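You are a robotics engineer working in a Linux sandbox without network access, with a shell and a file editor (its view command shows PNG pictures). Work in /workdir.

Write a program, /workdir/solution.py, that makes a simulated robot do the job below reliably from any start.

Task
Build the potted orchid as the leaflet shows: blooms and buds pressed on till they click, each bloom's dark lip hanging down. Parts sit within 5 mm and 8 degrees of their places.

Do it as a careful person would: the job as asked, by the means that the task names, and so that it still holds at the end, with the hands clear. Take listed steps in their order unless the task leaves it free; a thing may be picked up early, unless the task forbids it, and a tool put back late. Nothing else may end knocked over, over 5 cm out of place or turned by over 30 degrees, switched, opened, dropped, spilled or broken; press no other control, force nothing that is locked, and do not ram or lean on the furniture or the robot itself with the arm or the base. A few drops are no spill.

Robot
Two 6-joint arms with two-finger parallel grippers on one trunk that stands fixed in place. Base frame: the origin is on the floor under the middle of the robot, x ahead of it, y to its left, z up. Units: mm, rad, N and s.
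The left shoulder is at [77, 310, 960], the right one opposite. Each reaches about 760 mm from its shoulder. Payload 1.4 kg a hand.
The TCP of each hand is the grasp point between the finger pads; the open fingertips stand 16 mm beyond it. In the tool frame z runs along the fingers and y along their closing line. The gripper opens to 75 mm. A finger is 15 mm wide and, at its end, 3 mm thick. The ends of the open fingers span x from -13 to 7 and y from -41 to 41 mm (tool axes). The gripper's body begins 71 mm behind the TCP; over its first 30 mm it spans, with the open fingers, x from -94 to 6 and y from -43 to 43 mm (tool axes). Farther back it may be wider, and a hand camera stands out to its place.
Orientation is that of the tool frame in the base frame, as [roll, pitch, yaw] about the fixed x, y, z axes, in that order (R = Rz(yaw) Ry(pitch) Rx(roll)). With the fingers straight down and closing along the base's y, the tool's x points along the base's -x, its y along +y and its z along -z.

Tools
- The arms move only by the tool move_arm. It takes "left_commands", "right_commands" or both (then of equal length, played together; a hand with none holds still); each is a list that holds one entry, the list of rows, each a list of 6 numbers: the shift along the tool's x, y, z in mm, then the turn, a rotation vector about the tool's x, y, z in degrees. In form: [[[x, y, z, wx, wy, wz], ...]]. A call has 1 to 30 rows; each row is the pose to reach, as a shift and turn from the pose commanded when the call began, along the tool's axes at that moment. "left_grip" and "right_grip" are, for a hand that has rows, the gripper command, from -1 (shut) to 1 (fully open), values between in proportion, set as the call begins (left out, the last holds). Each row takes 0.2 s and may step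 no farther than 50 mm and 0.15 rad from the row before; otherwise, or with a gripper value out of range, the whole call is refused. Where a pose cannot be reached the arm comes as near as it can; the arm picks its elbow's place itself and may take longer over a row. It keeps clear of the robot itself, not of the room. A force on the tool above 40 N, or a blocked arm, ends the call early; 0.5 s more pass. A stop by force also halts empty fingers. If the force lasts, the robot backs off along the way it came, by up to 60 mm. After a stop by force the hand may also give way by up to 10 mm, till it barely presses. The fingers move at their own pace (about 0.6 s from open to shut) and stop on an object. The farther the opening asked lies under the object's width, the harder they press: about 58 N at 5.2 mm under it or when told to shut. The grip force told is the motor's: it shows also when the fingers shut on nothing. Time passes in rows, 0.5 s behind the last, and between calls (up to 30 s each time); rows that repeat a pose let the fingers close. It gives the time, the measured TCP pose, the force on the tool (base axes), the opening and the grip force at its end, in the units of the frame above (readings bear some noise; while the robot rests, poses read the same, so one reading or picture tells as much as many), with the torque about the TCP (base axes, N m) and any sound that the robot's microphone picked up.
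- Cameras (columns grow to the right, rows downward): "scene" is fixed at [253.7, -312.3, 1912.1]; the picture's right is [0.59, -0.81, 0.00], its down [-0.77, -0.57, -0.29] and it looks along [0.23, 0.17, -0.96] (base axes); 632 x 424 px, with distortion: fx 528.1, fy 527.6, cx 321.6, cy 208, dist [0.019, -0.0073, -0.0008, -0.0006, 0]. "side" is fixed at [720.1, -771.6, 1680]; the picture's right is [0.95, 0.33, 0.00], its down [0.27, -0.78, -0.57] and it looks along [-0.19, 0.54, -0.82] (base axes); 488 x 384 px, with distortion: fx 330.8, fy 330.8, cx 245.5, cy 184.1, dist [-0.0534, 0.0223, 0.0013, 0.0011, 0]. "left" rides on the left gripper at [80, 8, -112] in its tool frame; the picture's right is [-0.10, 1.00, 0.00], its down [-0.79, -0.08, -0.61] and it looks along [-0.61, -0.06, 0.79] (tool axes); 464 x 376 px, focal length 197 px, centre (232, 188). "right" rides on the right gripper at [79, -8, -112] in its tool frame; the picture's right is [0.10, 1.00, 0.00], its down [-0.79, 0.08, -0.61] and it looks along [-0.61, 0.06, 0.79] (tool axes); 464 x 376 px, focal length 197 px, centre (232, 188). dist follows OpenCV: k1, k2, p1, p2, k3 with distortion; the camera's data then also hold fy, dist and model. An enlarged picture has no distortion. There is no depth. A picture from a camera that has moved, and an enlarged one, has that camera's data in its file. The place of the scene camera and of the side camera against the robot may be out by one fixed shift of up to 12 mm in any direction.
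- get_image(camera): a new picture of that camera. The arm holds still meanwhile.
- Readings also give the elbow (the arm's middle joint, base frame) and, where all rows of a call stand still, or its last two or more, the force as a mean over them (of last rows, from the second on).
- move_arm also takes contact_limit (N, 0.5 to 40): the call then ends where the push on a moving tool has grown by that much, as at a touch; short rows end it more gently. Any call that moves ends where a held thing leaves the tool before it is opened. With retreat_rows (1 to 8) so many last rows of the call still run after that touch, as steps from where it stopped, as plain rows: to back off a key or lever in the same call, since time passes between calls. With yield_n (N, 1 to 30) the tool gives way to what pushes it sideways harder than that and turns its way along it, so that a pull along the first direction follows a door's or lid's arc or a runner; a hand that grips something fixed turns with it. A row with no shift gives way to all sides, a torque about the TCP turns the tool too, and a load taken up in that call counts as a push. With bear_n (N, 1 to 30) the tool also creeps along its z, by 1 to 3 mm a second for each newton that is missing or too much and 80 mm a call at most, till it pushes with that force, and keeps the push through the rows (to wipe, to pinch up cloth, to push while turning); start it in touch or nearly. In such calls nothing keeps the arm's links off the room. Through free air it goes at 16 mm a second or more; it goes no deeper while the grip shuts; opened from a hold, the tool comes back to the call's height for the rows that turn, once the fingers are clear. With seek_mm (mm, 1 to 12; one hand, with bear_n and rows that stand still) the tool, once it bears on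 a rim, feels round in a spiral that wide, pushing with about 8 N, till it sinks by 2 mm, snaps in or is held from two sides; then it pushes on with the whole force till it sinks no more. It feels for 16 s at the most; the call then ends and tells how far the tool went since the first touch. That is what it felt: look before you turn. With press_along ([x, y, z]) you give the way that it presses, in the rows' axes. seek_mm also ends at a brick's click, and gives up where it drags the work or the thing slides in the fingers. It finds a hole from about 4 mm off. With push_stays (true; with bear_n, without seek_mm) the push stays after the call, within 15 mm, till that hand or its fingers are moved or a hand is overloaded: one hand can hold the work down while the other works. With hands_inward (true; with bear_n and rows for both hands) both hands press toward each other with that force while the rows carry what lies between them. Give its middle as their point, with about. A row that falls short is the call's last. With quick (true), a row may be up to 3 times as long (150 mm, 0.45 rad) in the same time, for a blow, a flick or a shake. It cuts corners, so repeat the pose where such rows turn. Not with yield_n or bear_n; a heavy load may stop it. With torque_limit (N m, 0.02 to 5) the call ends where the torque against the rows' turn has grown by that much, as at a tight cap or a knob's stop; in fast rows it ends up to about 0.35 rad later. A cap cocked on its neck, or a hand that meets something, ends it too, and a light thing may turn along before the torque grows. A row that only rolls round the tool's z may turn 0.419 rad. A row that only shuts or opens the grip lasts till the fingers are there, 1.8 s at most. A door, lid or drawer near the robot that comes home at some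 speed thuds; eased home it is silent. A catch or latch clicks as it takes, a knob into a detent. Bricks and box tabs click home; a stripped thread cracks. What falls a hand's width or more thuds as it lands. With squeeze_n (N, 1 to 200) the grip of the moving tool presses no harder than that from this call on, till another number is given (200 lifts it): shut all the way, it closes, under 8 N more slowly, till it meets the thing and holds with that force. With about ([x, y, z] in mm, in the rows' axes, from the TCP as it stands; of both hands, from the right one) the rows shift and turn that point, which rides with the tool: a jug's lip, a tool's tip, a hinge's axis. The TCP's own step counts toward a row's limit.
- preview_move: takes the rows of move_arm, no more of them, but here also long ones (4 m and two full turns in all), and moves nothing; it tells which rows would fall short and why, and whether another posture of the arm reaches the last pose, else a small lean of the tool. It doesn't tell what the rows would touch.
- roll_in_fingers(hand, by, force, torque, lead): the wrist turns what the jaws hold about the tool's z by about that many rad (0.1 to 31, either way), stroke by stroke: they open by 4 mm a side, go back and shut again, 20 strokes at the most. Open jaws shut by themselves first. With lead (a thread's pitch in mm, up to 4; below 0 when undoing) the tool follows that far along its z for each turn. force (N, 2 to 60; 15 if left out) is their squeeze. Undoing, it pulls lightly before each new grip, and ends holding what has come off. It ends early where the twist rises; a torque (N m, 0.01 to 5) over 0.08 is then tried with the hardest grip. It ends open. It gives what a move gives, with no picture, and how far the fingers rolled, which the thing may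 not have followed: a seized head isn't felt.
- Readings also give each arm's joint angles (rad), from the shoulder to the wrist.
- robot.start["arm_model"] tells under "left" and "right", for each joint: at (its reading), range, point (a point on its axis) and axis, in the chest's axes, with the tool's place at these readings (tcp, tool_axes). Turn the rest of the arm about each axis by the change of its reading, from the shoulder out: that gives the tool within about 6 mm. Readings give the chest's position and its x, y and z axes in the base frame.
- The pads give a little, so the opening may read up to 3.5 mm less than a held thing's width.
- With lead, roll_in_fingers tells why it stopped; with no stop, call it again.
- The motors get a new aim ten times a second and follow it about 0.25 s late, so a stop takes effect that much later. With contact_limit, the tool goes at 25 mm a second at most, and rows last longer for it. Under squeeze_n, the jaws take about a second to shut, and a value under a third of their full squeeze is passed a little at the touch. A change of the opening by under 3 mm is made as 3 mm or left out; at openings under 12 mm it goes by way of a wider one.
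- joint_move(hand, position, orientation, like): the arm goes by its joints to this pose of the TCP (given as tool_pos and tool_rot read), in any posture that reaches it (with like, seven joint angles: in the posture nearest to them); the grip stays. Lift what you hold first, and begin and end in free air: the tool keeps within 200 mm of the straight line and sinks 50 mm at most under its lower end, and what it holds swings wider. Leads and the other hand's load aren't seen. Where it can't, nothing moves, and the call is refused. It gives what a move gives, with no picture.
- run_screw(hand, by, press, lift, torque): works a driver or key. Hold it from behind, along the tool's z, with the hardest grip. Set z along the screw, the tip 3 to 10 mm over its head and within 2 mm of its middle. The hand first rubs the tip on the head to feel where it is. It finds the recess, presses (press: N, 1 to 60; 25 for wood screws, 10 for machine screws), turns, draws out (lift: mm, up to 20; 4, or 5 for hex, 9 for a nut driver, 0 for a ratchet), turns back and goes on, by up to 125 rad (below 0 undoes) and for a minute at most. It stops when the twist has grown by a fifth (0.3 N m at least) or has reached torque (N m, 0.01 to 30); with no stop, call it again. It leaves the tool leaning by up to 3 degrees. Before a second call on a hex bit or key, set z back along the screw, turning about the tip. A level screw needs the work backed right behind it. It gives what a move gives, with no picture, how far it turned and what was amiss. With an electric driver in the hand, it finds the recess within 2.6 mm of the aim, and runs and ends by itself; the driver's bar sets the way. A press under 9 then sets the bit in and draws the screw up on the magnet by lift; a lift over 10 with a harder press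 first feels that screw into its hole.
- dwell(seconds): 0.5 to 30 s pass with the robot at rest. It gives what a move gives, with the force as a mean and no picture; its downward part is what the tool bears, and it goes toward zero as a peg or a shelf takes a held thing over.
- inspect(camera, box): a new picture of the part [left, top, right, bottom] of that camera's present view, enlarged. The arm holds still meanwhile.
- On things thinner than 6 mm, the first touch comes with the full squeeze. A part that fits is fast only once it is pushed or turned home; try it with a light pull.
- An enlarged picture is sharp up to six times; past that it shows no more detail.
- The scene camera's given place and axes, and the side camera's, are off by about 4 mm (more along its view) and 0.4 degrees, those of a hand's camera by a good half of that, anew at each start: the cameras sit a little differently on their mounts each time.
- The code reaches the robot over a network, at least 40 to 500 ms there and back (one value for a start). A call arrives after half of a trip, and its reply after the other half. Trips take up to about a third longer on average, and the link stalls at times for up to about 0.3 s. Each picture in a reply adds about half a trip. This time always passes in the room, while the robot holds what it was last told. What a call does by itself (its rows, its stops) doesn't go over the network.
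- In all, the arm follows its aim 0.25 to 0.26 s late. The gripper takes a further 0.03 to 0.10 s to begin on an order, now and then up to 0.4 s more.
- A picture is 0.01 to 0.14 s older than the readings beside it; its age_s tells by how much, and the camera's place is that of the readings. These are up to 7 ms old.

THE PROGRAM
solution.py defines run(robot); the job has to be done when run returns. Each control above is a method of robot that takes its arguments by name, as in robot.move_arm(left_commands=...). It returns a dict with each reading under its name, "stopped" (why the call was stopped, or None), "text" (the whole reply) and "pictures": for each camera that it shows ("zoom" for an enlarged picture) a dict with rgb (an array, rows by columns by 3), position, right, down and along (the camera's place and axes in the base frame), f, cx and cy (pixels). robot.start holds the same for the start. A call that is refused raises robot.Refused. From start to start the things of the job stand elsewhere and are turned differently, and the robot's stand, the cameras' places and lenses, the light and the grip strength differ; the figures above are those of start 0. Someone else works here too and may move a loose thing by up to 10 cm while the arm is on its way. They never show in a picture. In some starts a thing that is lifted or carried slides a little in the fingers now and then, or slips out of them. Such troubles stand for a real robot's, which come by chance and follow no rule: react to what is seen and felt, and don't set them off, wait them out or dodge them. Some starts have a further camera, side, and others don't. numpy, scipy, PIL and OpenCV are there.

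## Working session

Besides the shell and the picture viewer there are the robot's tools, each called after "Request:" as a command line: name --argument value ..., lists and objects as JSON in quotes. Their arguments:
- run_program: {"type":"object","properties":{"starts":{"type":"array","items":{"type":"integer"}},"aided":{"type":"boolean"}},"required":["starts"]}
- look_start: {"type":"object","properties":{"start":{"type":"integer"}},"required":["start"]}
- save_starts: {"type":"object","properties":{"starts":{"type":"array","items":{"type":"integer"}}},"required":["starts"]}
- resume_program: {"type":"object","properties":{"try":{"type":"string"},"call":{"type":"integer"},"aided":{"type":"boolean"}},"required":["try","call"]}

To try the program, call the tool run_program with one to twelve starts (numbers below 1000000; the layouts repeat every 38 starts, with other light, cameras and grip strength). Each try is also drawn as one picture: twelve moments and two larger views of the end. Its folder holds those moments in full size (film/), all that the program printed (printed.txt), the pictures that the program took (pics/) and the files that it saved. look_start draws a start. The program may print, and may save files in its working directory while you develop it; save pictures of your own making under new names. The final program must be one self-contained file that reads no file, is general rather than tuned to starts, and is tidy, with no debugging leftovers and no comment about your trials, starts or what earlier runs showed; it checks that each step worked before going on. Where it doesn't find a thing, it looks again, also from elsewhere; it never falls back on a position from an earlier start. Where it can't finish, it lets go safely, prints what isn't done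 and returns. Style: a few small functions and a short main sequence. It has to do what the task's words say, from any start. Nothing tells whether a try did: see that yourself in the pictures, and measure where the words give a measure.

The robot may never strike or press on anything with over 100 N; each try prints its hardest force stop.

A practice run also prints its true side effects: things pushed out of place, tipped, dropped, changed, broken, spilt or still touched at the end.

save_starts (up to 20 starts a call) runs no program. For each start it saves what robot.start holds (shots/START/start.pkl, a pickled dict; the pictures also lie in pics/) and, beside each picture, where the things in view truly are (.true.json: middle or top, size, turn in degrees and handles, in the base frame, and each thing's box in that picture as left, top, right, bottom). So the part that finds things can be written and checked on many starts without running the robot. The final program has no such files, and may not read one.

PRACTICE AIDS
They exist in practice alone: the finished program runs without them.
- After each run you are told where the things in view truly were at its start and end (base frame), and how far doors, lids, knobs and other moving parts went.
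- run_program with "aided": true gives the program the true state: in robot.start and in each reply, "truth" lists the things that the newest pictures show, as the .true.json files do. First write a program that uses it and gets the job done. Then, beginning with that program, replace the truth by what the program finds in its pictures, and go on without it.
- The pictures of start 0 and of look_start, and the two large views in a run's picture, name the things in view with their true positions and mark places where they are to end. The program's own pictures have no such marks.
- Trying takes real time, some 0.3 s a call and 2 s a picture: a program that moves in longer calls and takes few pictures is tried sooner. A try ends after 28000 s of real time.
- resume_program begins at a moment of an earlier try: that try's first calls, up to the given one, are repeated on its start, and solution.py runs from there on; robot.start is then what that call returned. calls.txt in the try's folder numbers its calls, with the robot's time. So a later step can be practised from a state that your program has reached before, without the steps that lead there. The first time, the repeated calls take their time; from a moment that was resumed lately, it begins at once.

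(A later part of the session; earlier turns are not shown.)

```bash
cd /workdir; cat dev/src/i_look.py dev/src/k_main.py
```

```text
# ---------------------------------------------------------------- looking closely

SURE, SEEN, GLIMPSED = 0.7, 0.42, 0.34  # shares of a thing's outline that a picture has to bear out; least before the dark soil
AGREED = 0.25  # the share under which one of two views shows that a thing was moved between them
STAND_OFF = 70.0
PIVOTS = (Y, -15), (Y, 15), (Y, -32), (Y, 32), (X, -20), (X, 20)  # ways in which a thing may have turned between the pads


def coarse(view, factor):
    small = copy.copy(view)
    size = (view.shape[1] // factor, view.shape[0] // factor)
    whole = np.s_[:size[1] * factor, :size[0] * factor]
    small.rgb = cv2.resize(view.rgb[whole], size, interpolation=cv2.INTER_AREA)
    small.depth = cv2.resize(view.depth[whole], size, interpolation=cv2.INTER_NEAREST)
    small.f, small.centre, small.shape = view.f / factor, (view.centre + 0.5) / factor - 0.5, size[::-1]
    small.maps, small.blur = {}, 0.5
    return small


def refine(estimates):
    """Fit from coarse to fine."""
    sharp = [e.views for e in estimates]
    for e in estimates:
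        e.views = [coarse(view, int(np.clip(round(view.scale(apply(e.T, e.model.middle)) / 1.6), 1, 6))) for view in e.views]
    fit(estimates, (10, 7, 4))
    moved = [view.camera for view in estimates[0].views]
    for e, views in zip(estimates, sharp):
        e.views = views
    return fit(estimates, (8, 5, 4, 3), moved)


def sighted_pose(cell, views, thing):
    """A thing's pose shifted to where some views show it together with all that sits on it."""
    axes = np.concatenate([view.camera[:3, :2].T for view in views])
    shifts = np.concatenate([sighted_shift(view, cell.shapes(thing)) for view in views])
    return shift(*np.linalg.solve(axes.T @ axes + 0.05 * np.eye(3), axes.T @ shifts)) @ thing.T


def other_guesses(cell, views, thing):
    """Poses worth trying for a thing that isn't quite where it was expected."""
    view = cell.masked(views[0], thing)
    T = slide(view, thing.model, thing.T, 25)
    rolled = [T @ turn(Z, roll) for roll in range(30, 360, 30) if thing.kind == "bloom"]
    if isinstance(thing.parent, Arm):
        pivots = PIVOTS[:4] if "leaf" in thing.kind and len(views) > 1 else PIVOTS
        return [T] + rolled + [slide(view, thing.model, thing.parent.T @ pivoted(*pivot) @ thing.local, 18) for pivot in pivots]
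    if thing.kind in STEMS and thing.parent:
        outward = np.sign(STEMS[thing.kind][-1, 0])
        swung = [thing.T @ turn(Y, outward * yaw) @ turn(X, -tilt) for yaw, tilt in ((3.5, 0), (-3.5, 0), (1, 2), (-1, -2), (4, 3))]
        return [T, sighted_pose(cell, views, thing)] + swung
    if not thing.loose:
        return [T, sighted_pose(cell, views, thing)] + rolled
    slid = apply(T, thing.model.middle)
    resting = guesses(view, [thing.kind], thing.middle, 30)[:4] if thing.kind not in STEMS else []
    return ([shift(*view.at_height(view.project(slid), thing.middle[2]) - slid) @ T]
            + [along_sight(view, kind, U, cell.things) for _, kind, U in resting])


def locate(cell, things, views, least=SEEN):
    """Set the poses of things, bases first, from some views; tell whether they show them. The pot may be hidden by what sits in it."""
    found = refine(cell.estimates(things, views))
    if min(e.share for e in found) < SURE:
        starts = []
        for thing, first in zip(things, found):
            poses = other_guesses(cell, views, thing) if first.share < SURE else []
            others = [refine(cell.estimates([thing], views, [T]))[0] for T in poses]
            starts.append(max([first] + others, key=lambda e: e.share + 0.08 * (e is first)))
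        if starts != found:
            found = refine(cell.estimates(things, views, [e.T for e in starts]))
    seen = [e for thing, e in zip(things, found) if e.share > (GLIMPSED if things[0].kind == "pot" and isinstance(thing.parent, Arm) else least)]
    for thing, e in zip(things, found):
        if any(e in (part, part.base) for part in seen):
            thing.T = e.T
    return all(e in seen or thing.kind == "pot" and len(things) > 1 for thing, e in zip(things, found))


def close_views(cell, arms, thing, point, radius):
    """Views that show things as the first arm has to reach them. A second camera tells how they lie to each other.

    As the arms don't quite agree, it takes its bearings from the first hand if that holds something, else from a thing.
    """
    first = arms[0]
    marks = [(gripper_model(first.width), first.T), *cell.shapes(first.held)] if first.held else cell.shapes(thing)
    views = [cell.photo(arm, point, radius, () if arm is first else marks) for arm in arms]
    for view, doubt in zip(views, (0.2, 2)):
        view.doubt = view.doubt * doubt
    return views


def look(cell, arms, things, point, radius):
    return locate(cell, things, close_views(cell, arms, things[0], point, radius))


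def patches(cell, view, kind):
    """A view without the known things that look like a kind, and points on the lines of sight to what is left of its colour."""
    view, colour = view.copy(), MODELS[kind].colours[0]
    for thing in cell.things:
        if thing.kind in ("bloom", "leaflet") or thing.kind in RESTS and kind != "bloom":
            view.hide(thing.model, thing.T, 4 * view.scale(thing.middle))
    return view, [point for area, point, _ in blobs(view, colour, cell.table)[:4] if area > SEARCH[colour][0] / 2]


def find_stray(cell, kind, views):
    """Add a thing that two views show where none is known, however it lies. Return it, if there is one."""
    (first, ones), (second, others) = (patches(cell, view, kind) for view in views)
    eyes, radius = [view.camera[:3, 3] for view in views], MODELS[kind].radius
    for one, other in itertools.product(ones, others):
        rays = unit([one - eyes[0], eyes[1] - other])
        lengths, miss = np.linalg.lstsq(rays.T, eyes[1] - eyes[0], rcond=None)[:2]
        thing = Thing(kind, shift(*eyes[0] + lengths[0] * rays[0] - MODELS[kind].middle))
        if miss.sum() < (radius / 2 + 3) ** 2 and -radius / 2 < thing.middle[2] - TABLE < 250:
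            poses = [T for view in (first, second) for _, _, T in guesses(view, [kind], thing.middle, radius / 2 + 5, ANY_WAY)[:25]]
            found = max((refine(cell.estimates([thing], views, [T]))[0] for T in poses), key=lambda e: e.share)
            thing.T, alike = found.T, [t for t in cell.things if t.model.colours == thing.model.colours]
            if found.share > 0.48 and found.worst > AGREED and all(np.linalg.norm(t.middle - thing.middle) > radius / 2 for t in alike):
                cell.things.append(thing)
                return thing
    return None


def locate_fixtures(cell, thing, views):
    """Set the poses of the boards, pads or rack that a thing lies beside, if some views of the thing show them."""
    for fixture in [t for t in cell.things if ground([t], thing.skin, 30).max() > ground([t], thing.middle[None], -10)[0]]:
        prior = leeway(fixture.T, (4, 4, 2), (0.1, 0.1, 1), apply(inv(fixture.T), thing.middle))
        found, = refine([Estimate(fixture.model, fixture.T, prior, [cell.masked(view, fixture) for view in views])])
        if found.share > 0.5:
            fixture.T = settle(fixture.kind, found.T, cell.things)


def examine(cell, arm, thing, P=None):
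    """Locate a loose thing from aside and then from short of the tool pose P, or from above. Return it as it is found, if it is there."""
    space, focus = cell.space(), apply(P, 9 * Z) if thing.kind in STEMS and P is not None else thing.middle
    for ahead in 110, 180, 260:
        qs, sights = cell.viewpoints(arm, focus, (15, 0, ahead), space)
        if len(qs) > 3:
            break
    if not len(qs):
        raise Trouble(f"the {arm.side} camera can't get near a {thing.kind}")
    k = (sights[:, 2] if P is None else travel(qs, arm.joints(P)) + 1000 * (sights[:, 2] > -0.6)).argmin()
    end, sight = qs[k], sights[k]
    for last in () if P is None else [P @ shift(-8, 0, -STAND_OFF)]:
        if space.room(arm, last[None], arm.width)[0] > 10 and past_robot((last @ arm.mount)[:3, 3], focus):
            end, sight = arm.joints(last), unit(focus - (last @ arm.mount)[:3, 3])
    cost = 0.3 * travel(qs, arm.q) + travel(qs, end) + 3000 * np.maximum(sights @ sight - 0.83, 0) + 2000 * np.maximum(sights[:, 2] + 0.6, 0)
    views = []
    for q in qs[cost.argmin()], end:
        cell.go(arm, q)
        views.insert(0, cell.photo(arm, focus, min(thing.model.radius + 18, 85)))
    if not locate(cell, [thing], views):
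        cell.forget(thing)
        cell.missed.append(thing)
        return find_stray(cell, thing.kind, views)
    found, = refine(cell.estimates([thing], views))
    if found.worst < AGREED:
        cell.forget(thing)
        return None
    thing.T = found.T
    if thing.kind in FLOWERS:
        locate_fixtures(cell, thing, views)
    return thing


def visible(eyes, points, balls):
    """The share of the points that each eye sees past the balls."""
    rays = eyes[:, None] - points
    offsets = balls[:, :3] - points[:, None]
    along = np.einsum("epk,pbk->epb", unit(rays), offsets)
    blocked = (along > 6) & (along < np.linalg.norm(rays, axis=2)[..., None]) & (np.sum(offsets ** 2, 2) - along ** 2 < (balls[:, 3] + 1) ** 2)
    return 1 - blocked.any(2).mean(1)


def watch(cell, arm, points, axis, slant, elsewhere=False):
    """Bring a camera to where it sees some points past the other hand, at about that cosine to an axis. Tell if it got there."""
    worker, focus = cell.other(arm), points.mean(0)
    near = [t for t in cell.plant if np.linalg.norm(t.middle - focus) < t.model.radius + 80]
    balls = np.concatenate([worker.balls(worker.q)[0]] + [thing_balls(t.model, t.T, 2.5) for t in near])
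    greens = np.concatenate([thing_balls(t.model, t.T, 3) for t in cell.plant if t.kind != "bloom"])
    moves = [0 * Z, -35 * axis, -30 * axis - BACK_OFF * worker.T[:3, 2]] if worker.held else [0 * Z]
    space, options = cell.space(balls=np.concatenate([worker.balls(worker.q, load=worker.load)[0] + [*move, 0] for move in moves]), berth=18), []
    for ahead in (90, 170, 280):
        qs, sights = cell.viewpoints(arm, focus, (15, 0, ahead), space, 20)
        steep, alike, same = (np.abs(sights @ unit(v)) for v in (axis, focus - worker.eye[:3, 3], focus - arm.eye[:3, 3]))
        askew = 1 - (unit(sights - np.outer(sights @ axis, axis)) @ worker.T[:3, 1]) ** 2
        moved = 2 * same ** 8 if elsewhere else travel(qs, arm.q) / 1500
        options += zip(ahead / 250 + 3 * (steep - slant) ** 2 + alike ** 4 + askew ** 2 * bool(worker.held) + moved, qs)
    options = sorted(options, key=lambda option: option[0])[:240]
    if not options:
        return False
    cost, qs = (np.array(v) for v in zip(*options))
    eyes = (arm.kin.chain(qs)[0] @ arm.mount)[:, :3, 3]
    for weight, places, obstacles in (4, eyes, balls), (1.5, 3 * focus - 2 * eyes, greens):
        cost -= weight * np.concatenate([visible(part, points, obstacles) for part in np.array_split(places, len(eyes) // 20 + 1)])
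    for q in qs[np.argsort(cost)[:12:5]]:
        with contextlib.suppress(Trouble):
            cell.go(arm, q, yields=False)
            return True
    return False


def search(cell):
    """Fold the arms back and find anew what lies on the table. What isn't seen is taken to lie where it was."""
    unseen = None
    for which in range(len(PARKS)):
        for arm in cell.arms:
            cell.park(arm, which)
        if unseen is None:
            unseen = [t for t in cell.things if t.loose or t.kind in ("pot", "rack") and not cell.seated]
            cell.things = [t for t in cell.things if t not in unseen]
        cell.survey()
        if all(len(cell.all(kind)) == n for kind, n in COUNTS.items() if not unseen or kind not in FIXTURES):
            break
    for thing in unseen:
        alike = cell.all(thing.kind)
        if len(alike) < COUNTS[thing.kind] and all(np.linalg.norm(t.middle - thing.middle) > 30 for t in alike):
            cell.things.append(thing)


def look_down(cell, spot, shunned=Z):
    """A wide view of a spot on the table, from above but not along a shunned line of sight; None if no camera gets there."""
    arm = cell.nearer(spot)
    qs, sights = cell.viewpoints(arm, spot, (70, 0, 230), cell.space(), 30)
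    if not len(qs):
        return None
    cost = sights[:, 2] + 5 * np.maximum(sights @ shunned - 0.87, 0) + travel(qs, arm.q) / 5000 + cell.rng.random(len(qs)) / 5
    cell.go(arm, qs[cost.argmin()])
    return cell.photo(arm, spot, 130)


def sweep(cell, kind):
    """Look over the table with the hands' cameras, from the pot outward, until loose things of a kind turn up."""
    if cell.fruitless.count(kind) > 2:
        raise Trouble(f"no {kind} has turned up")
    spots = box(cell.table[0, 0] + np.array([80, 250, 420]), np.linspace(cell.table[0, 1] + 90, cell.table[1, 1] - 90, 7), [TABLE])
    for view in filter(None, (look_down(cell, spot) for spot in spots[np.argsort(np.linalg.norm(spots - cell.pot.middle, axis=1))])):
        find_things(view.copy(), cell.things, cell.table)
        for point in patches(cell, view, kind)[1][:2]:
            if not cell.loose(kind) and (second := look_down(cell, point, unit(point - view.camera[:3, 3]))):
                find_stray(cell, kind, [second, view])
        if cell.loose(kind):
            return cell.loose(kind)
    cell.fruitless.append(kind)
    raise Trouble(f"no {kind} is left on the table")


# ---------------------------------------------------------------- the job

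def prepare(cell):
    for arm in cell.arms:
        arm.follow(paced([arm.q, PARKS[0]]))
    search(cell)


def build_step(cell, seat):
    """Put a part into its seat, and see to it till it is home and straight."""
    arms = [] if seat in cell.seated else put_in(cell, bring(cell, seat), seat)
    for effort in range(5):
        thing, offset = cell.seated[seat], check_seat(cell, arms, seat)
        if offset is None and not thing.clicked:
            cell.forget(thing)
            raise Trouble(f"the {seat.kind} isn't in its seat")
        if offset and askew(seat, *offset):
            arms = regrip(cell, seat)
        elif seat.base != "pot" and not thing.clicked and (effort < 2 or offset[0] > 1.2):
            arms = pinch(cell, seat, thing, effort)
        else:
            cell.done.add(seat)
            return
    raise Trouble(f"the {seat.kind} doesn't sit right")


def build(cell):
    """Do the steps that are still open, in the leaflet's order. Of the long leaves, the one toward the table's middle comes first."""
    for seat in (SEATS[1::-1] if cell.pot.T[1, 3] > 0 else SEATS[:2]) + SEATS[2:]:
        if seat not in cell.done and any(part.kind == seat.base for part in cell.plant):
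            attempt(cell, build_step, seat)


def review(cell):
    """Look at every part once more; one that has shifted since it was put in counts as not done."""
    for seat in [seat for seat in SEATS if seat in cell.done]:
        offset = check_seat(cell, [], seat)
        if offset and askew(seat, *offset):
            cell.done.remove(seat)


def free_hands(cell):
    """Fold back the empty arms, and lay down what the others hold."""
    for arm in sorted(cell.arms, key=lambda arm: arm.held is not None):
        with contextlib.suppress(Trouble):
            if arm.held:
                check_hold(cell, arm)
                lay_down(cell, arm, find_spare_place(cell, arm))
            cell.park(arm)
    if any(arm.held for arm in cell.arms):
        raise Trouble("a hand finds no way to lay down what it holds")


def withdraw(cell):
    free_hands(cell)
    for arm in cell.arms:
        cell.park(arm)


def attempt(cell, step, *details, tries=8):
    """Do a step; if it goes wrong, see where things are now and start it afresh, another way. Tell whether it was done."""
    for arm in cell.arms:
        arm.setbacks, arm.tried = [], []
    for i in range(tries):
        try:
            if i or any(arm.held for arm in cell.arms):
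                free_hands(cell)
                search(cell)
            step(cell, *details)
            return True
        except (Trouble, ValueError, cell.robot.Refused) as trouble:
            print(f"{step.__name__}: {trouble}")
            for arm in cell.arms:
                arm.setbacks.append(arm.q)
    return False


def run(robot):
    cell = Cell(robot)
    if attempt(cell, prepare) and attempt(cell, calibrate):
        attempt(cell, place_pot, tries=12)
        attempt(cell, clear_away, tries=3)
        build(cell)
        attempt(cell, review, tries=2)
        build(cell)
    attempt(cell, withdraw)
    undone = [f"{seat.kind} on the {seat.base}" for seat in SEATS if seat not in cell.done]
    print("Not done: " + ", ".join(undone) if undone else "The orchid is built.")
```

```bash
cd /workdir; grep -l "heard: pop" runs/0[345]*/log.txt; for r in runs/051_*; do echo $r $(stat -c %y $r/log.txt | cut -c12-19) $(ls -tr --time-style=+%T -l $r | sed -n 2p | awk '{print $6}') $(tail -1 $r/log.txt); done; for r in runs/05[01]_* runs/049_*; do echo $r $(awk '/^\[.*review/{f=1} f&&/ ->  cpu/{n++} END{print n+0}' $r/log.txt); done; sed -n 1000,1100p runs/051_start47/log.txt | tail -22 | cut -c1-200
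```

```text
runs/051_start47/log.txt
runs/051_start106 22:47:34 00:00:00 Not done: tall spike on the pot, bloom on the tall spike, bloom on the tall spike, bloom on the tall spike, bloom on the tall spike, bloom on the tall spike, bloom on the tall spike, bud on the tall spike
runs/051_start39 22:59:02 00:00:00 The orchid is built.
runs/051_start42 23:07:23 00:00:00 Not done: bloom on the short spike
runs/051_start45 23:14:07 00:00:00 The orchid is built.
runs/051_start47 22:54:39 00:00:00 The orchid is built.
runs/051_start48 23:03:18 00:00:00 The orchid is built.
runs/051_start53 22:59:37 00:00:00 The orchid is built.
runs/051_start56 22:58:56 00:00:00 The orchid is built.
runs/050_start37 0
runs/050_start68 0
runs/050_start73 0
runs/050_start74 0
runs/051_start106 0
runs/051_start39 0
runs/051_start42 0
runs/051_start45 0
runs/051_start47 1
runs/051_start48 0
runs/051_start53 0
runs/051_start56 0
runs/049_start33 0
runs/049_start34 0
runs/049_start35 0
runs/049_start36 0
  [1212|2795] watch left 0.1 False
   [1213|2802] -> True cpu 1.6
  [1214|2802] locate True short spike 0.79 [ 0.4 -1.9  0.3 -0.2 -1.4 -0.6] bloom 0.71 [ 1.4 -2.4  1.4 -1.2 -1.3 -0.6]
  [1214|2802]    offset 0.0 0.5 1.0deg [ 0.  -0.   0.5 -1.   0.1  0. ]
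  [1214|2802] -> [0.5,1.0] cpu 3.3
 [1214|2802] check_seat [] #14 bloom
  [1214|2802] watch right 0.1 False
   [1215|2807] -> True cpu 1.0
  [1216|2807] locate False short spike 0.27 [-1.1  2.1 -0.  -0.1  0.2  0.2] bloom 0.83 [-2.   2.5 -0.1 -0.8  0.3 -0.8]
  [1216|2807] watch left 0.1 False
   [1217|2815] -> True cpu 1.9
  [1218|2815] locate True short spike 0.90 [-0.2  1.9  0.8 -0.7 -0.5 -0.2] bloom 0.81 [ 0.3  1.9 -0.1 -0.9  0.  -1. ]
  [1218|2815]    offset 0.1 0.8 1.0deg [-0.1 -0.   0.8 -0.2  0.5 -0.8]
  [1218|2815] -> [0.8,1.0] cpu 3.2
 [1218|2815] check_seat [] #15 bloom
  [1218|2815] watch right 0.1 False
   [1219|2819] -> True cpu 0.7
  [1220|2819] locate True short spike 0.84 [-0.3 -0.4 -0.4  0.7  0.5 -0.2] bloom 0.76 [ 0.4 -1.   0.7  0.   0.4  0.4]
  [1220|2819]    offset 0.3 0.2 0.8deg [ 0.1 -0.3  0.2 -0.6 -0.1  0.6]
  [1220|2819] -> [0.2,0.8] cpu 0.8
 [1220|2819] check_seat [] #16 bloom
  [1220|2819] watch right 0.1 False
```

```bash
cd /workdir; cat dev/src/e_arm.py dev/src/g_cell.py
```

```text
# ---------------------------------------------------------------- the arms

PLAY = np.array([[6.2, 5, 5, 9, 14, 11], [0, 2.1, 2.3, 8.5, 0, 0]]) / 1000  # how far friction leaves each joint behind, and more for each N m
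SAG = np.array([[0, 2, 0, 0, 0, 0], [0, -0.6, -0.7, 0, 0, 0]]) / 1000  # how far each joint has to be aimed off, and more for each N m
LEVER = np.array([500, 500, 400, 250, 200, 100])  # mm of travel for each radian of a joint
STIFFNESS = np.array([80, 80, 80, 10, 10, 10]) * 1000.0  # N mm for each radian that a joint is held off its aim
PRESSED = 22.0  # N from which a force reading is more than the joints' friction
FULL_WIDTH, LINK = 75.0, 44.0  # the fingers' widest opening, and the radius of the links


def finger_balls():
    """Balls (x, y, z, radius) that hold the finger whose inner face is at y = 0."""
    balls = []
    for z, r in (13.5, 2), (10, 2.2), (6, 2.5), (2, 2.8), (-3, 3), (-9, 3.4), (-16, 4.5), (-25, 6.5), (-36, 9), (-50, 12), (-62, 14):
        low, high, inner = (np.interp(-z, -FINGER[:, 0], FINGER[:, i]) for i in (1, 2, 3))
        n = int((high - low - 2 * r) / (1.7 * r)) + 2
        balls += [(x, inner + r - 0.3, z, r + max(-z - 12, 0) / 15) for x in np.linspace(low + r, high - r, n)]
    return np.array(balls)


FINGER_BALLS = finger_balls()
BODY_BALLS = np.array([(x, y, -80, 11) for x in np.linspace(-85, -3, 7) for y in np.linspace(-35, 35, 6)]
                      + [(x, y, -96, 18) for x in np.linspace(-78, -10, 4) for y in (-30, 0, 30)]
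                      + [(-44, 0, z, 38) for z in (-125, -150, -180)] + [(88, y, -122, 17) for y in (-8, 8)]
                      + [(x, 0, -126, 16) for x in (5, 32, 59)])


def hand_balls(widths):
    """For each opening, balls that hold the hand."""
    finger = FINGER_BALLS + np.multiply.outer(np.atleast_1d(widths), [[0, 0.5, 0, 0]])
    return np.concatenate([finger, finger * [1, -1, 1, 1], np.broadcast_to(BODY_BALLS, (len(finger), *BODY_BALLS.shape))], 1)


def carry(T, balls):
    """Balls moved by poses (n, 4, 4)."""
    points = apply(T, balls[..., :3])
    return np.concatenate([points, np.broadcast_to(balls[..., 3:], (*points.shape[:2], 1))], -1)


def between(A, B, share):
    """The pose that part of the way from A to B, on a straight line."""
    return A @ untwist(twist(inv(A) @ B) * share)


def pivoted(axis, degrees):
    """A turn about the middle of the pads, in the tool frame."""
    return shift(z=9) @ turn(axis, degrees) @ shift(z=-9)


def thing_balls(model, T, radius=2.0):
    points = apply(T, model.skin(5))
    return np.c_[points, np.full(len(points), radius)]


class Trouble(Exception):
    """A step that didn't go as planned."""


class Arm:
    """One arm with its camera. Its poses and joint angles are the true ones, as far as they are calibrated."""

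    def __init__(self, robot, side):
        self.robot, self.side = robot, side
        self.kin, self.nominal = Kinematics(robot.start, side), Kinematics(robot.start, side)
        self.offsets, self.backlash = np.zeros(6), 0.0
        self.trim, self.way = np.zeros(6), np.zeros(6)
        self.held, self.heard, self.adrift, self.setbacks, self.tried = None, "", False, [], []
        self.update(robot.start)
        self.goal, self.command = self.read, self.nominal.forward(self.read)
        self.mount = self.given_mount = inv(self.command) @ camera_of(robot.start["pictures"][side])

    def update(self, reply):
        self.angles = list(reply[self.side + "_joint angles"])
        T = self.nominal.forward(np.array(self.angles)[Kinematics.JOINTS])
        self.read = self.nominal.inverse(pose(T[:3, :3], reply[self.side + "_tool_pos"]))[0][0]
        self.width, self.pressed = reply[self.side + "_width"], np.linalg.norm(reply[self.side + "_contact_force"]) > PRESSED
        self.heard += "".join(line for line in reply["text"].splitlines() if "heard" in line)

    @property
    def q(self):
        return self.read + self.offsets + self.backlash * self.way * np.eye(6)[0]

    @property
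    def T(self):
        return self.kin.forward(self.q)

    @property
    def aim(self):
        return self.kin.forward(self.goal + self.offsets)

    @property
    def eye(self):
        return self.T @ self.mount

    @property
    def load(self):
        return self.held and thing_balls(self.held.model, self.held.local)

    def joints(self, T):
        qs, margin = self.kin.inverse(T)
        if margin.min() < 0.005:
            raise Trouble(f"a place is beyond the {self.side} arm's reach")
        return qs if T.ndim == 3 else qs[0]

    def balls(self, qs, width=None, load=None):
        """Balls (n, k, 4) that hold the hand, the links and a load (balls in the tool frame)."""
        T, p, axes = self.kin.chain(qs)
        elbow = 0.82 * p[:, 2] + 0.18 * p[:, 3] + 0.2 * np.cross(p[:, 3] - p[:, 2], axes[:, 2])
        spans = ((p[:, 1], p[:, 2], (0.6, 0.8, 1)), (elbow, elbow + 28 * axes[:, 2], (-1, 1)), (elbow, p[:, 3], (0.2, 0.4, 0.6, 0.8, 1)),
                 (p[:, 3], p[:, 4], (0.5, 1)), (p[:, 4], p[:, 4] + 18 * axes[:, 4], (1,)))
        links = np.stack([np.c_[a + (b - a) * share, np.full(len(T), LINK)] for a, b, shares in spans for share in shares], 1)
        hand = carry(T, hand_balls(self.width if width is None else width))
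        return np.concatenate([hand, links] + ([] if load is None else [carry(T, load)]), 1)

    def send(self, poses, **options):
        """Command poses, in as many rows and calls as that takes."""
        rows = []
        for T in poses:
            last = rows[-1] if rows else self.command
            n = int(max(np.array(gap(last, T)) / (46, 8))) + 1
            rows += [between(last, T, (i + 1) / n) for i in range(n)]
        for chunk in np.array_split(np.array(rows), -(-len(rows) // 30)):
            steps = [(twist(inv(self.command) @ T) * np.repeat([1, 180 / np.pi], 3)).tolist() for T in chunk]
            reply = self.robot.move_arm(**{self.side + "_commands": [steps]}, **options)
            self.update(reply)
            self.command = chunk[-1]
            if reply["stopped"] or "out of reach" in reply["text"]:
                self.reset()
                raise Trouble(f"the {self.side} arm fell short: {reply['stopped'] or 'out of reach'}")

    def reset(self):
        """After a move that fell short, make the measured pose the commanded one."""
        self.goal, self.command, self.way, self.adrift = self.read, self.nominal.forward(self.read), np.zeros(6), True
        position, orientation = self.command[:3, 3].tolist(), Rotation.from_matrix(self.command[:3, :3]).as_euler("xyz").tolist()
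        with contextlib.suppress(self.robot.Refused):
            self.update(self.robot.joint_move(hand=self.side, position=position, orientation=orientation, like=self.angles))
            self.adrift = False

    def bearing(self, qs):
        """The torques (N m) that the arm's own weight puts on its joints."""
        T, p, axes = self.kin.chain(qs)
        masses = (1.2, (p[:, 1] + p[:, 2]) / 2, 1), (1.0, (p[:, 2] + p[:, 3]) / 2, 2), (0.6, p[:, 4], 3), (0.8, T[:, :3, 3] - 130 * T[:, :3, 2], 5)
        return sum(0.0098 * kg * np.sum(np.cross(at[:, None] - p, -Z) * axes, 2) * (np.arange(6) <= last) for kg, at, last in masses)

    def follow(self, path, learn=0.0, ahead=0.0):
        """Drive through joint angles, aiming past each by what friction holds back and by ahead; learn from where the arm ends."""
        if self.adrift:
            self.reset()
        aims, torques = [], self.bearing(path)
        plays, sags = PLAY[0] + PLAY[1] * np.abs(torques), SAG[0] + SAG[1] * torques + self.trim
        for q, play, sag, more in zip(path - self.offsets, plays, sags, np.broadcast_to(ahead, path.shape)):
            way = np.where(np.abs(q - self.goal) > 2e-4, np.sign(q - self.goal), self.way)
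            if not aims and (way != self.way).any():
                aims.append(self.goal + sag + play * way)
            self.way, self.goal = way, q
            aims.append(q + more + sag + play * way - self.backlash * way * np.eye(6)[0])
        self.send(self.nominal.chain(aims + aims[-1:])[0])
        self.trim = np.clip(self.trim + learn * (path[-1] - self.q), -0.04, 0.04)

    def line(self, A, B, step):
        """Joint angles that lead straight from one pose to another."""
        n = int(max(np.array(gap(A, B)) / (step, step / 2))) + 1
        return self.joints(np.array([between(A, B, (i + 1) / n) for i in range(n)]))

    def straight(self, T, step=4.0):
        self.follow(self.line(self.aim, T, step))

    def enter(self, T, way):
        """Go straight to a pose. If the tool falls short along the way there, press on, unless it has met something."""
        self.straight(T, 3.5)
        for _ in range(2):
            short = (T[:3, 3] - self.T[:3, 3]) @ way
            if short > 1.3 and not self.pressed:
                self.straight(shift(*way * min(short, 4)) @ self.aim)
        if self.pressed:
            self.relax()

    def back_off(self, mm):
        """Draw back along the fingers, as far as the joints allow."""
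        qs, margin = self.kin.inverse(self.aim @ np.array([shift(z=-back) for back in np.linspace(0, mm, 7)]))
        self.follow(qs[:np.r_[margin[1:] > 0.005, False].argmin() + 1])

    def approach(self, T, back, tolerance, point, tries=4):
        """Come to a pose from a short way back, again and again until a point of the tool is that near across the way. Return the miss."""
        start, way = shift(*back) @ T, unit(back)
        path = self.line(start, T, 3.0)
        short = path[-1] - self.joints(start)
        path = path - np.outer(np.linspace(1, 0, len(path)), np.sign(short) * np.maximum(0.012 - np.abs(short), 0))
        for attempt in range(tries):
            self.follow(np.r_[self.line(self.aim, self.kin.forward(path[0]), 8.0), path], 0.7 if attempt < 2 else 0.4)
            miss = apply(self.T, point) - apply(T, point)
            miss = np.linalg.norm(miss - way * (miss @ way) * 0.7)
            if miss < tolerance:
                break
        return miss

    def relax(self):
        """Stop pressing, and stay where the tool is."""
        self.goal, self.way = self.read, np.zeros(6)
        self.follow(self.q[None])

    def wiggle(self, T, way, radius, force=0.0):
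        """Go to a pose while the wrist circles, which frees a held part that catches on the edge of its hole.

        A force is built up meanwhile, with which the part's origin presses on along that way; the circles grow with it.
        """
        i, (_, points, axes) = np.arange(1, 19), self.kin.chain(self.q)
        slopes = np.cross(axes[0], self.held.T[:3, 3] - points[0])
        levers = np.maximum(np.linalg.norm(np.cross(slopes[3:5], way), axis=1), 110)
        pushed = force * np.minimum(i / 8, 1)
        circle = (radius + 0.6 * pushed) * np.minimum(np.minimum(i, i[-1] - i) / 2.5, 1) * np.exp(2j * np.pi * i / 9)
        path = np.linspace(self.goal + self.offsets, self.joints(T), len(i) + 1)[1:]
        path[:, 3:5] += np.c_[circle.real, circle.imag] / levers
        self.follow(path, ahead=np.outer(pushed, slopes @ way / STIFFNESS))
        if force:
            self.relax()

    def grip(self, width, force=200):
        """Open or shut the fingers, pressing no harder than that."""
        options = {self.side + "_grip": float(np.clip(2 * width / FULL_WIDTH - 1, -1, 1)), "squeeze_n": force}
        self.send([self.command], **options)
        for _ in range(6):
            before = self.width
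            if width and abs(before - width) < 1.5:
                return
            self.send([self.command])
            if abs(self.width - before) < 0.3:
                return

    def slacken(self):
        """Keep hold, but as lightly as the fingers can."""
        for force in 4, 1:
            self.send([self.command] * 3, **{self.side + "_grip": -1, "squeeze_n": force})

    def take(self, thing):
        self.held = thing
        thing.attach(self)

    def let_go(self, opening, parent=None):
        self.held.attach(parent)
        self.held = None
        self.grip(opening)


# ---------------------------------------------------------------- the robot among the things

PARKS = np.array([(-0.6, -0.9, 2.3, 1.1, 1.57, 0), (0.25, -0.9, 2.3, 1.1, 1.57, 0)])
DOWNWARD = np.array([turn(Z, yaw) @ turn(Y, -tilt) @ turn(Y, 180) @ turn(Z, roll)
                     for yaw in range(-120, 121, 15) for tilt in range(4, 110, 12) for roll in range(-90, 91, 30)])


class Cell:
    """Both arms, the cameras and what is known about the things."""

    def __init__(self, robot):
        self.robot, self.arms = robot, [Arm(robot, side) for side in SIDES]
        self.lenses = {name: robot.start["pictures"][name] for name in ("scene", *SIDES)}
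        self.whites = {name: grey_of(picture["rgb"]) for name, picture in self.lenses.items()}
        self.scene, self.table, self.place, self.things, self.missed = camera_of(self.lenses["scene"]), None, None, [], []
        self.seated, self.done, self.fruitless, self.rng = {}, set(), [], np.random.default_rng(0)

    def all(self, kind):
        return [thing for thing in self.things if thing.kind == kind]

    def loose(self, kind):
        return [thing for thing in self.all(kind) if thing.loose]

    def one(self, kind):
        if not self.all(kind):
            raise Trouble(f"the {kind} isn't in sight")
        return self.all(kind)[0]

    @property
    def pot(self):
        return self.one("pot")

    @property
    def plant(self):
        return [self.pot, *self.seated.values()]

    def forget(self, thing):
        """Give up a thing that isn't where it was, with all that sits on it."""
        for part in [t for t in self.things if t.parent is thing]:
            self.forget(part)
        self.things.remove(thing)
        self.seated = {seat: part for seat, part in self.seated.items() if part is not thing}
        self.done &= set(self.seated)

    def other(self, arm):
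        return self.arms[arm is self.arms[0]]

    def nearer(self, point):
        return self.arms[int(point[1] < 0)]

    def space(self, without=(), more=(), **options):
        """The obstacles that no hand holds."""
        left_out = [arm.held for arm in self.arms] + list(without)
        return Space(self.table, [t for t in self.things if t not in left_out] + list(more), **options)

    def around(self, arm, margin=0.0):
        """The obstacles for an arm, among them the other arm."""
        other = self.other(arm)
        return self.space(balls=other.balls(other.q, load=other.load)[0], margin=margin)

    def go(self, arm, q, margin=0.0, yields=True):
        """Travel to joint angles, around whatever is in the way; the other arm makes room if it may."""
        other = self.other(arm)
        yields = yields and not other.held
        if yields and Space(self.table, [], other.balls(other.q)[0]).clearance(arm.balls(q, load=arm.load), 60, False)[0] < 60:
            self.park(other)
        for overhang in 15, 300:
            space = self.around(arm, margin)
            out, back = way_out(arm, space, arm.q), way_out(arm, space, q)[::-1]
            route = find_route(arm, space, out[-1], back[0], overhang)
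            if route is not None:
                arm.trim = np.zeros(6)
                return arm.follow(np.r_[out[1:], paced(route), back[1:]])
            if yields:
                self.park(other)
        raise Trouble(f"the {arm.side} arm has no free way")

    def park(self, arm, which=0):
        if travel(arm.q, PARKS[which]) > 80:
            self.go(arm, PARKS[which], yields=False)

    def photo(self, arm, point, radius, marks=()):
        """An enlarged view of a point's surroundings from an arm's camera, whose place is set right by marks: (model, pose) pairs."""
        lens, c = self.lenses[arm.side], apply(inv(arm.eye), point)
        size = np.array(lens["rgb"].shape[1::-1])
        half = size / 2 * np.clip(2 * radius * lens["f"] / max(c[2], 1) / size[1], 1 / 6, 1)
        centre = np.clip(c[:2] / max(c[2], 1) * lens["f"] + [lens["cx"], lens["cy"]], half, size - half)
        picture = self.robot.inspect(camera=arm.side, box=np.round(np.r_[centre - half, centre + half]).astype(int).tolist())["pictures"]["zoom"]
        arm.read = arm.nominal.inverse(camera_of(picture) @ inv(arm.given_mount))[0][0]
        view, other = View(picture, self.whites[arm.side], arm.eye), self.other(arm)
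        view.focus = point
        view.cover_balls(arm.balls(arm.q)[0] + [0, 0, 0, 0.7])
        view.hide(PALM, arm.T)
        if marks:
            view.camera = view.camera @ shift(*-sighted_shift(view, marks, 15))
        view.cover_balls(other.balls(other.q)[0] + [0, 0, 0, 1 if marks else 3])
        return view

    def shapes(self, thing):
        """The models and poses of a thing and of all that sits on it."""
        return [(thing.model, thing.T)] + [shape for part in self.things if part.parent is thing for shape in self.shapes(part)]

    def masked(self, view, thing):
        """A view with what other things hide of a thing left out."""
        view = view.copy()
        if thing.kind == "pot":
            walls = apply(thing.T, MODELS["walls"].skin(2))
            view.cover(walls[(walls - thing.middle)[:, :2] @ unit((view.camera[:3, 3] - thing.middle)[:2]) > 25], 2)
        for other in self.things:
            near = np.linalg.norm(np.cross(other.middle - thing.middle, unit(thing.middle - view.camera[:3, 3])))
            if other is not thing and other.kind not in ("leaflet", "pad", "board") and near < thing.model.radius + other.model.radius + 10:
                view.cover(other.skin, other.model.spacing)
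        return view

    def estimates(self, things, views, poses=None):
        """First guesses of the poses of things; how far off each may be depends on what holds it."""
        found = []
        for thing, T in zip(things, poses or [thing.T for thing in things]):
            base, middle = found[0] if found and thing.parent is things[0] else None, thing.model.middle
            if base:
                prior = leeway(thing.local, (0.8, 0.8, 3), (3, 3, 6))
            elif thing.kind == "pot":
                T = upright(T, 7)
                prior = leeway(T, (3, 3, 2), (0.1, 0.1, 2), SOIL * Z)
            elif isinstance(thing.parent, Arm):
                prior = leeway(thing.local, (3, 2, 3), (3, 6, 3), apply(inv(thing.local), 9 * Z))
            elif thing.kind in STEMS and thing.parent:
                prior = leeway(T, 2.5, (1, 1, 4), STEMS[thing.kind][0])
            else:
                prior = leeway(T, 6, 7, middle)
            found.append(Estimate(thing.model, T, prior, [self.masked(view, thing) for view in views], base))
        return found

    def survey(self):
        """Look over the table with the scene camera, and add what isn't known yet, but not where close looks have twice found nothing."""
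        height, width = self.lenses["scene"]["rgb"].shape[:2]
        boxes = [[round(k) for k in (i * width / 3, j * height / 3, (i + 1) * width / 3, (j + 1) * height / 3)] for j in range(3) for i in range(3)]
        view = View(mosaic([self.robot.inspect(camera="scene", box=b)["pictures"]["zoom"] for b in boxes]), self.whites["scene"], self.scene)
        for arm in self.arms:
            view.cover_balls(arm.balls(arm.q)[0] + [0, 0, 0, 8])
        if self.table is None:
            self.table, self.things = find_table(view), [find_leaflet(view)]
        for one, other in itertools.combinations(self.missed, 2):
            if np.linalg.norm(one.middle - other.middle) < 15:
                view.hide(one.model, one.T, 3 * view.scale(one.middle))
        if any("leaf" in seat.kind for seat in self.seated) and (moved := find_plant(view, self.shapes(self.pot), self.pot.T)) is not None:
            self.pot.T = moved
            for seat, part in self.seated.items():
                part.local = seat.T.copy()
        find_things(view, self.things, self.table)
        for pot in self.all("pot"):
            if pot.T[0, 0] < 0:
                pot.T = pot.T @ turn(Z, 180)

    def viewpoints(self, arm, point, ahead, space, room=ROOM):
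        """Joint angles from which an arm has a point at that place in its tool frame, and the lines of sight."""
        poses = shift(*point) @ DOWNWARD @ shift(*-np.asarray(ahead, float))
        qs, margin = arm.kin.inverse(poses)
        poses, qs = poses[margin > 0.1], qs[margin > 0.1]
        eyes = (poses @ arm.mount)[:, :3, 3]
        free = (space.room(arm, poses, arm.width, arm.load, room) >= room) & past_robot(eyes, point)
        return qs[free], unit(point - eyes[free])


def solve_calibration(cell, sightings, fingers, seen):
    """The arms' errors and the pot's pose that best explain the pictures of the pot and of the fingers."""
    own_spread = np.r_[np.full(6, 0.04), 0.002, np.full(3, 1.6), np.full(3, 0.005), np.full(3, 12.0), np.full(3, 0.02)]
    spread = np.r_[own_spread, own_spread, 10, 10, 4, 0.003, 0.003, 0.01, 1, 1, 0.3, 0.001, 0.001, 0.005]

    def adopt(p):
        for arm, own in zip(cell.arms, p[:38].reshape(2, 19)):
            arm.offsets, arm.backlash, arm.mount = own[:6], own[6], arm.given_mount @ untwist(own[7:13])
            arm.kin.range = arm.nominal.range + np.c_[own[:6].clip(0, None), own[:6].clip(None, 0)]
            foot = arm.kin.points[0]
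            arm.kin.base = untwist(p[38:44]) @ shift(*foot) @ untwist(own[13:]) @ shift(*-foot)
        cell.pot.T = seen @ untwist(p[44:])

    def misses(p):
        adopt(p * spread)
        terms = [p]
        for arm in cell.arms:
            qs = [read + arm.offsets + arm.backlash * way * np.eye(6)[0] for read, way, _, _ in sightings[arm.side]]
            for T, (_, _, M, root) in zip(arm.kin.chain(qs)[0] if qs else (), sightings[arm.side]):
                terms.append(root @ twist(inv(T @ arm.mount @ M) @ cell.pot.T))
            terms += [root @ twist(inv(arm.mount @ M)) for M, root in fingers[arm.side]]
        return np.concatenate(terms)

    adopt(least_squares(misses, np.zeros(len(spread)), loss="soft_l1", f_scale=3, max_nfev=20).x * spread)


def in_camera(estimate):
    """An estimate's pose in its one camera's frame, and the root of its information matrix."""
    return inv(estimate.views[0].camera) @ estimate.T, np.linalg.cholesky(inv(estimate.covariance)).T


def sight_pot(cell, arm, doubt):
    view, pot = cell.photo(arm, apply(cell.pot.T, SOIL * Z), 65 + doubt), cell.pot
    view.doubt = np.array([0.5, 0.5, 0.5, 0.0015, 0.0015, 0.0015])
    view = cell.masked(view, pot)
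    T = slide(view, pot.model, pot.T, doubt, np.arange(-3, 4) * doubt / 30)
    found, = fit([Estimate(pot.model, T, leeway(T, 25, 6, SOIL * Z), [view])], (20, 14, 10, 6, 4, 3, 3))
    return [(arm.read, arm.way, *in_camera(found))] if found.share > 0.6 else []


def sight_fingers(cell, arm):
    """Pictures of an arm's own fingertips against a bare part of the table."""
    spots = box(cell.table[0, 0] + np.arange(100, 500, 40), np.linspace(cell.table[0, 1] + 70, cell.table[1, 1] - 70, 26), [TABLE])
    taken = cKDTree(np.concatenate([t.model.skin(12) @ t.T[:3, :3].T + t.T[:3, 3] for t in cell.things])[:, :2]).query(spots[:, :2])[0]
    for spot in spots[np.argsort(0.1 * np.linalg.norm(spots - arm.kin.points[0], axis=1) - np.minimum(taken, 120))]:
        qs, _ = cell.viewpoints(arm, spot, -arm.mount[:3, 3] * 1.2, cell.around(arm), 40)
        if len(qs):
            cell.go(arm, qs[travel(qs, arm.q).argmin()])
            break
    found = []
    for width in (60, 25):
        arm.grip(width)
        view = cell.photo(arm, apply(arm.T, -5 * Z), 0.45 * width + 15)
        view.rgb, view.doubt = view.rgb / np.percentile(view.rgb, 90, axis=(0, 1)).astype(np.float32), view.doubt / 4
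        view.depth[:] = FAR
        estimate, = fit([Estimate(gripper_model(arm.width), arm.T, leeway(arm.T, 4, 1), [view])], (24, 16, 10, 6, 4, 3))
        found += [in_camera(estimate)] if estimate.share > 0.6 else []
    return found


def calibrate(cell):
    """Find how far the arms and cameras are off their readings, by looking at the pot from many postures."""
    sightings, fingers, seen = {side: [] for side in SIDES}, {side: [] for side in SIDES}, cell.pot.T
    for arm in cell.arms:
        visited = [PARKS[0]]
        for i in range(14):
            known = len(sightings[arm.side])
            margin, ahead = (45, 240) if known < 3 else (15, (110, 200)[i % 2])
            qs, sights = cell.viewpoints(arm, apply(cell.pot.T, SOIL * Z), (15, 0, ahead), cell.around(arm, margin))
            qs = qs[sights[:, 2] < -0.55]
            if known < 8 and len(qs):
                novelty = np.linalg.norm((qs[:, None] - visited) * [3, 1.5, 1.5, 1.5, 1.5, 0.7], axis=2).min(1)
                visited.append(qs[novelty.argmax() if known else np.abs(qs[:, 3:] - [0, 1.57, 0]).sum(1).argmin()])
                with contextlib.suppress(Trouble):
                    cell.go(arm, visited[-1], margin)
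                    sightings[arm.side] += sight_pot(cell, arm, 70 if known < 2 else 40 if known < 4 else 12)
                    solve_calibration(cell, sightings, fingers, seen)
        if len(sightings[arm.side]) < 6:
            raise Trouble(f"the {arm.side} camera doesn't find the pot")
        fingers[arm.side] = sight_fingers(cell, arm)
        solve_calibration(cell, sightings, fingers, seen)
        cell.park(arm)
    error = (cell.pot.T - seen)[:2, 3]
    cell.scene, cell.table = shift(*error) @ cell.scene, cell.table + error
    for thing in cell.things:
        if thing is not cell.pot:
            thing.T = shift(*error) @ thing.T
```

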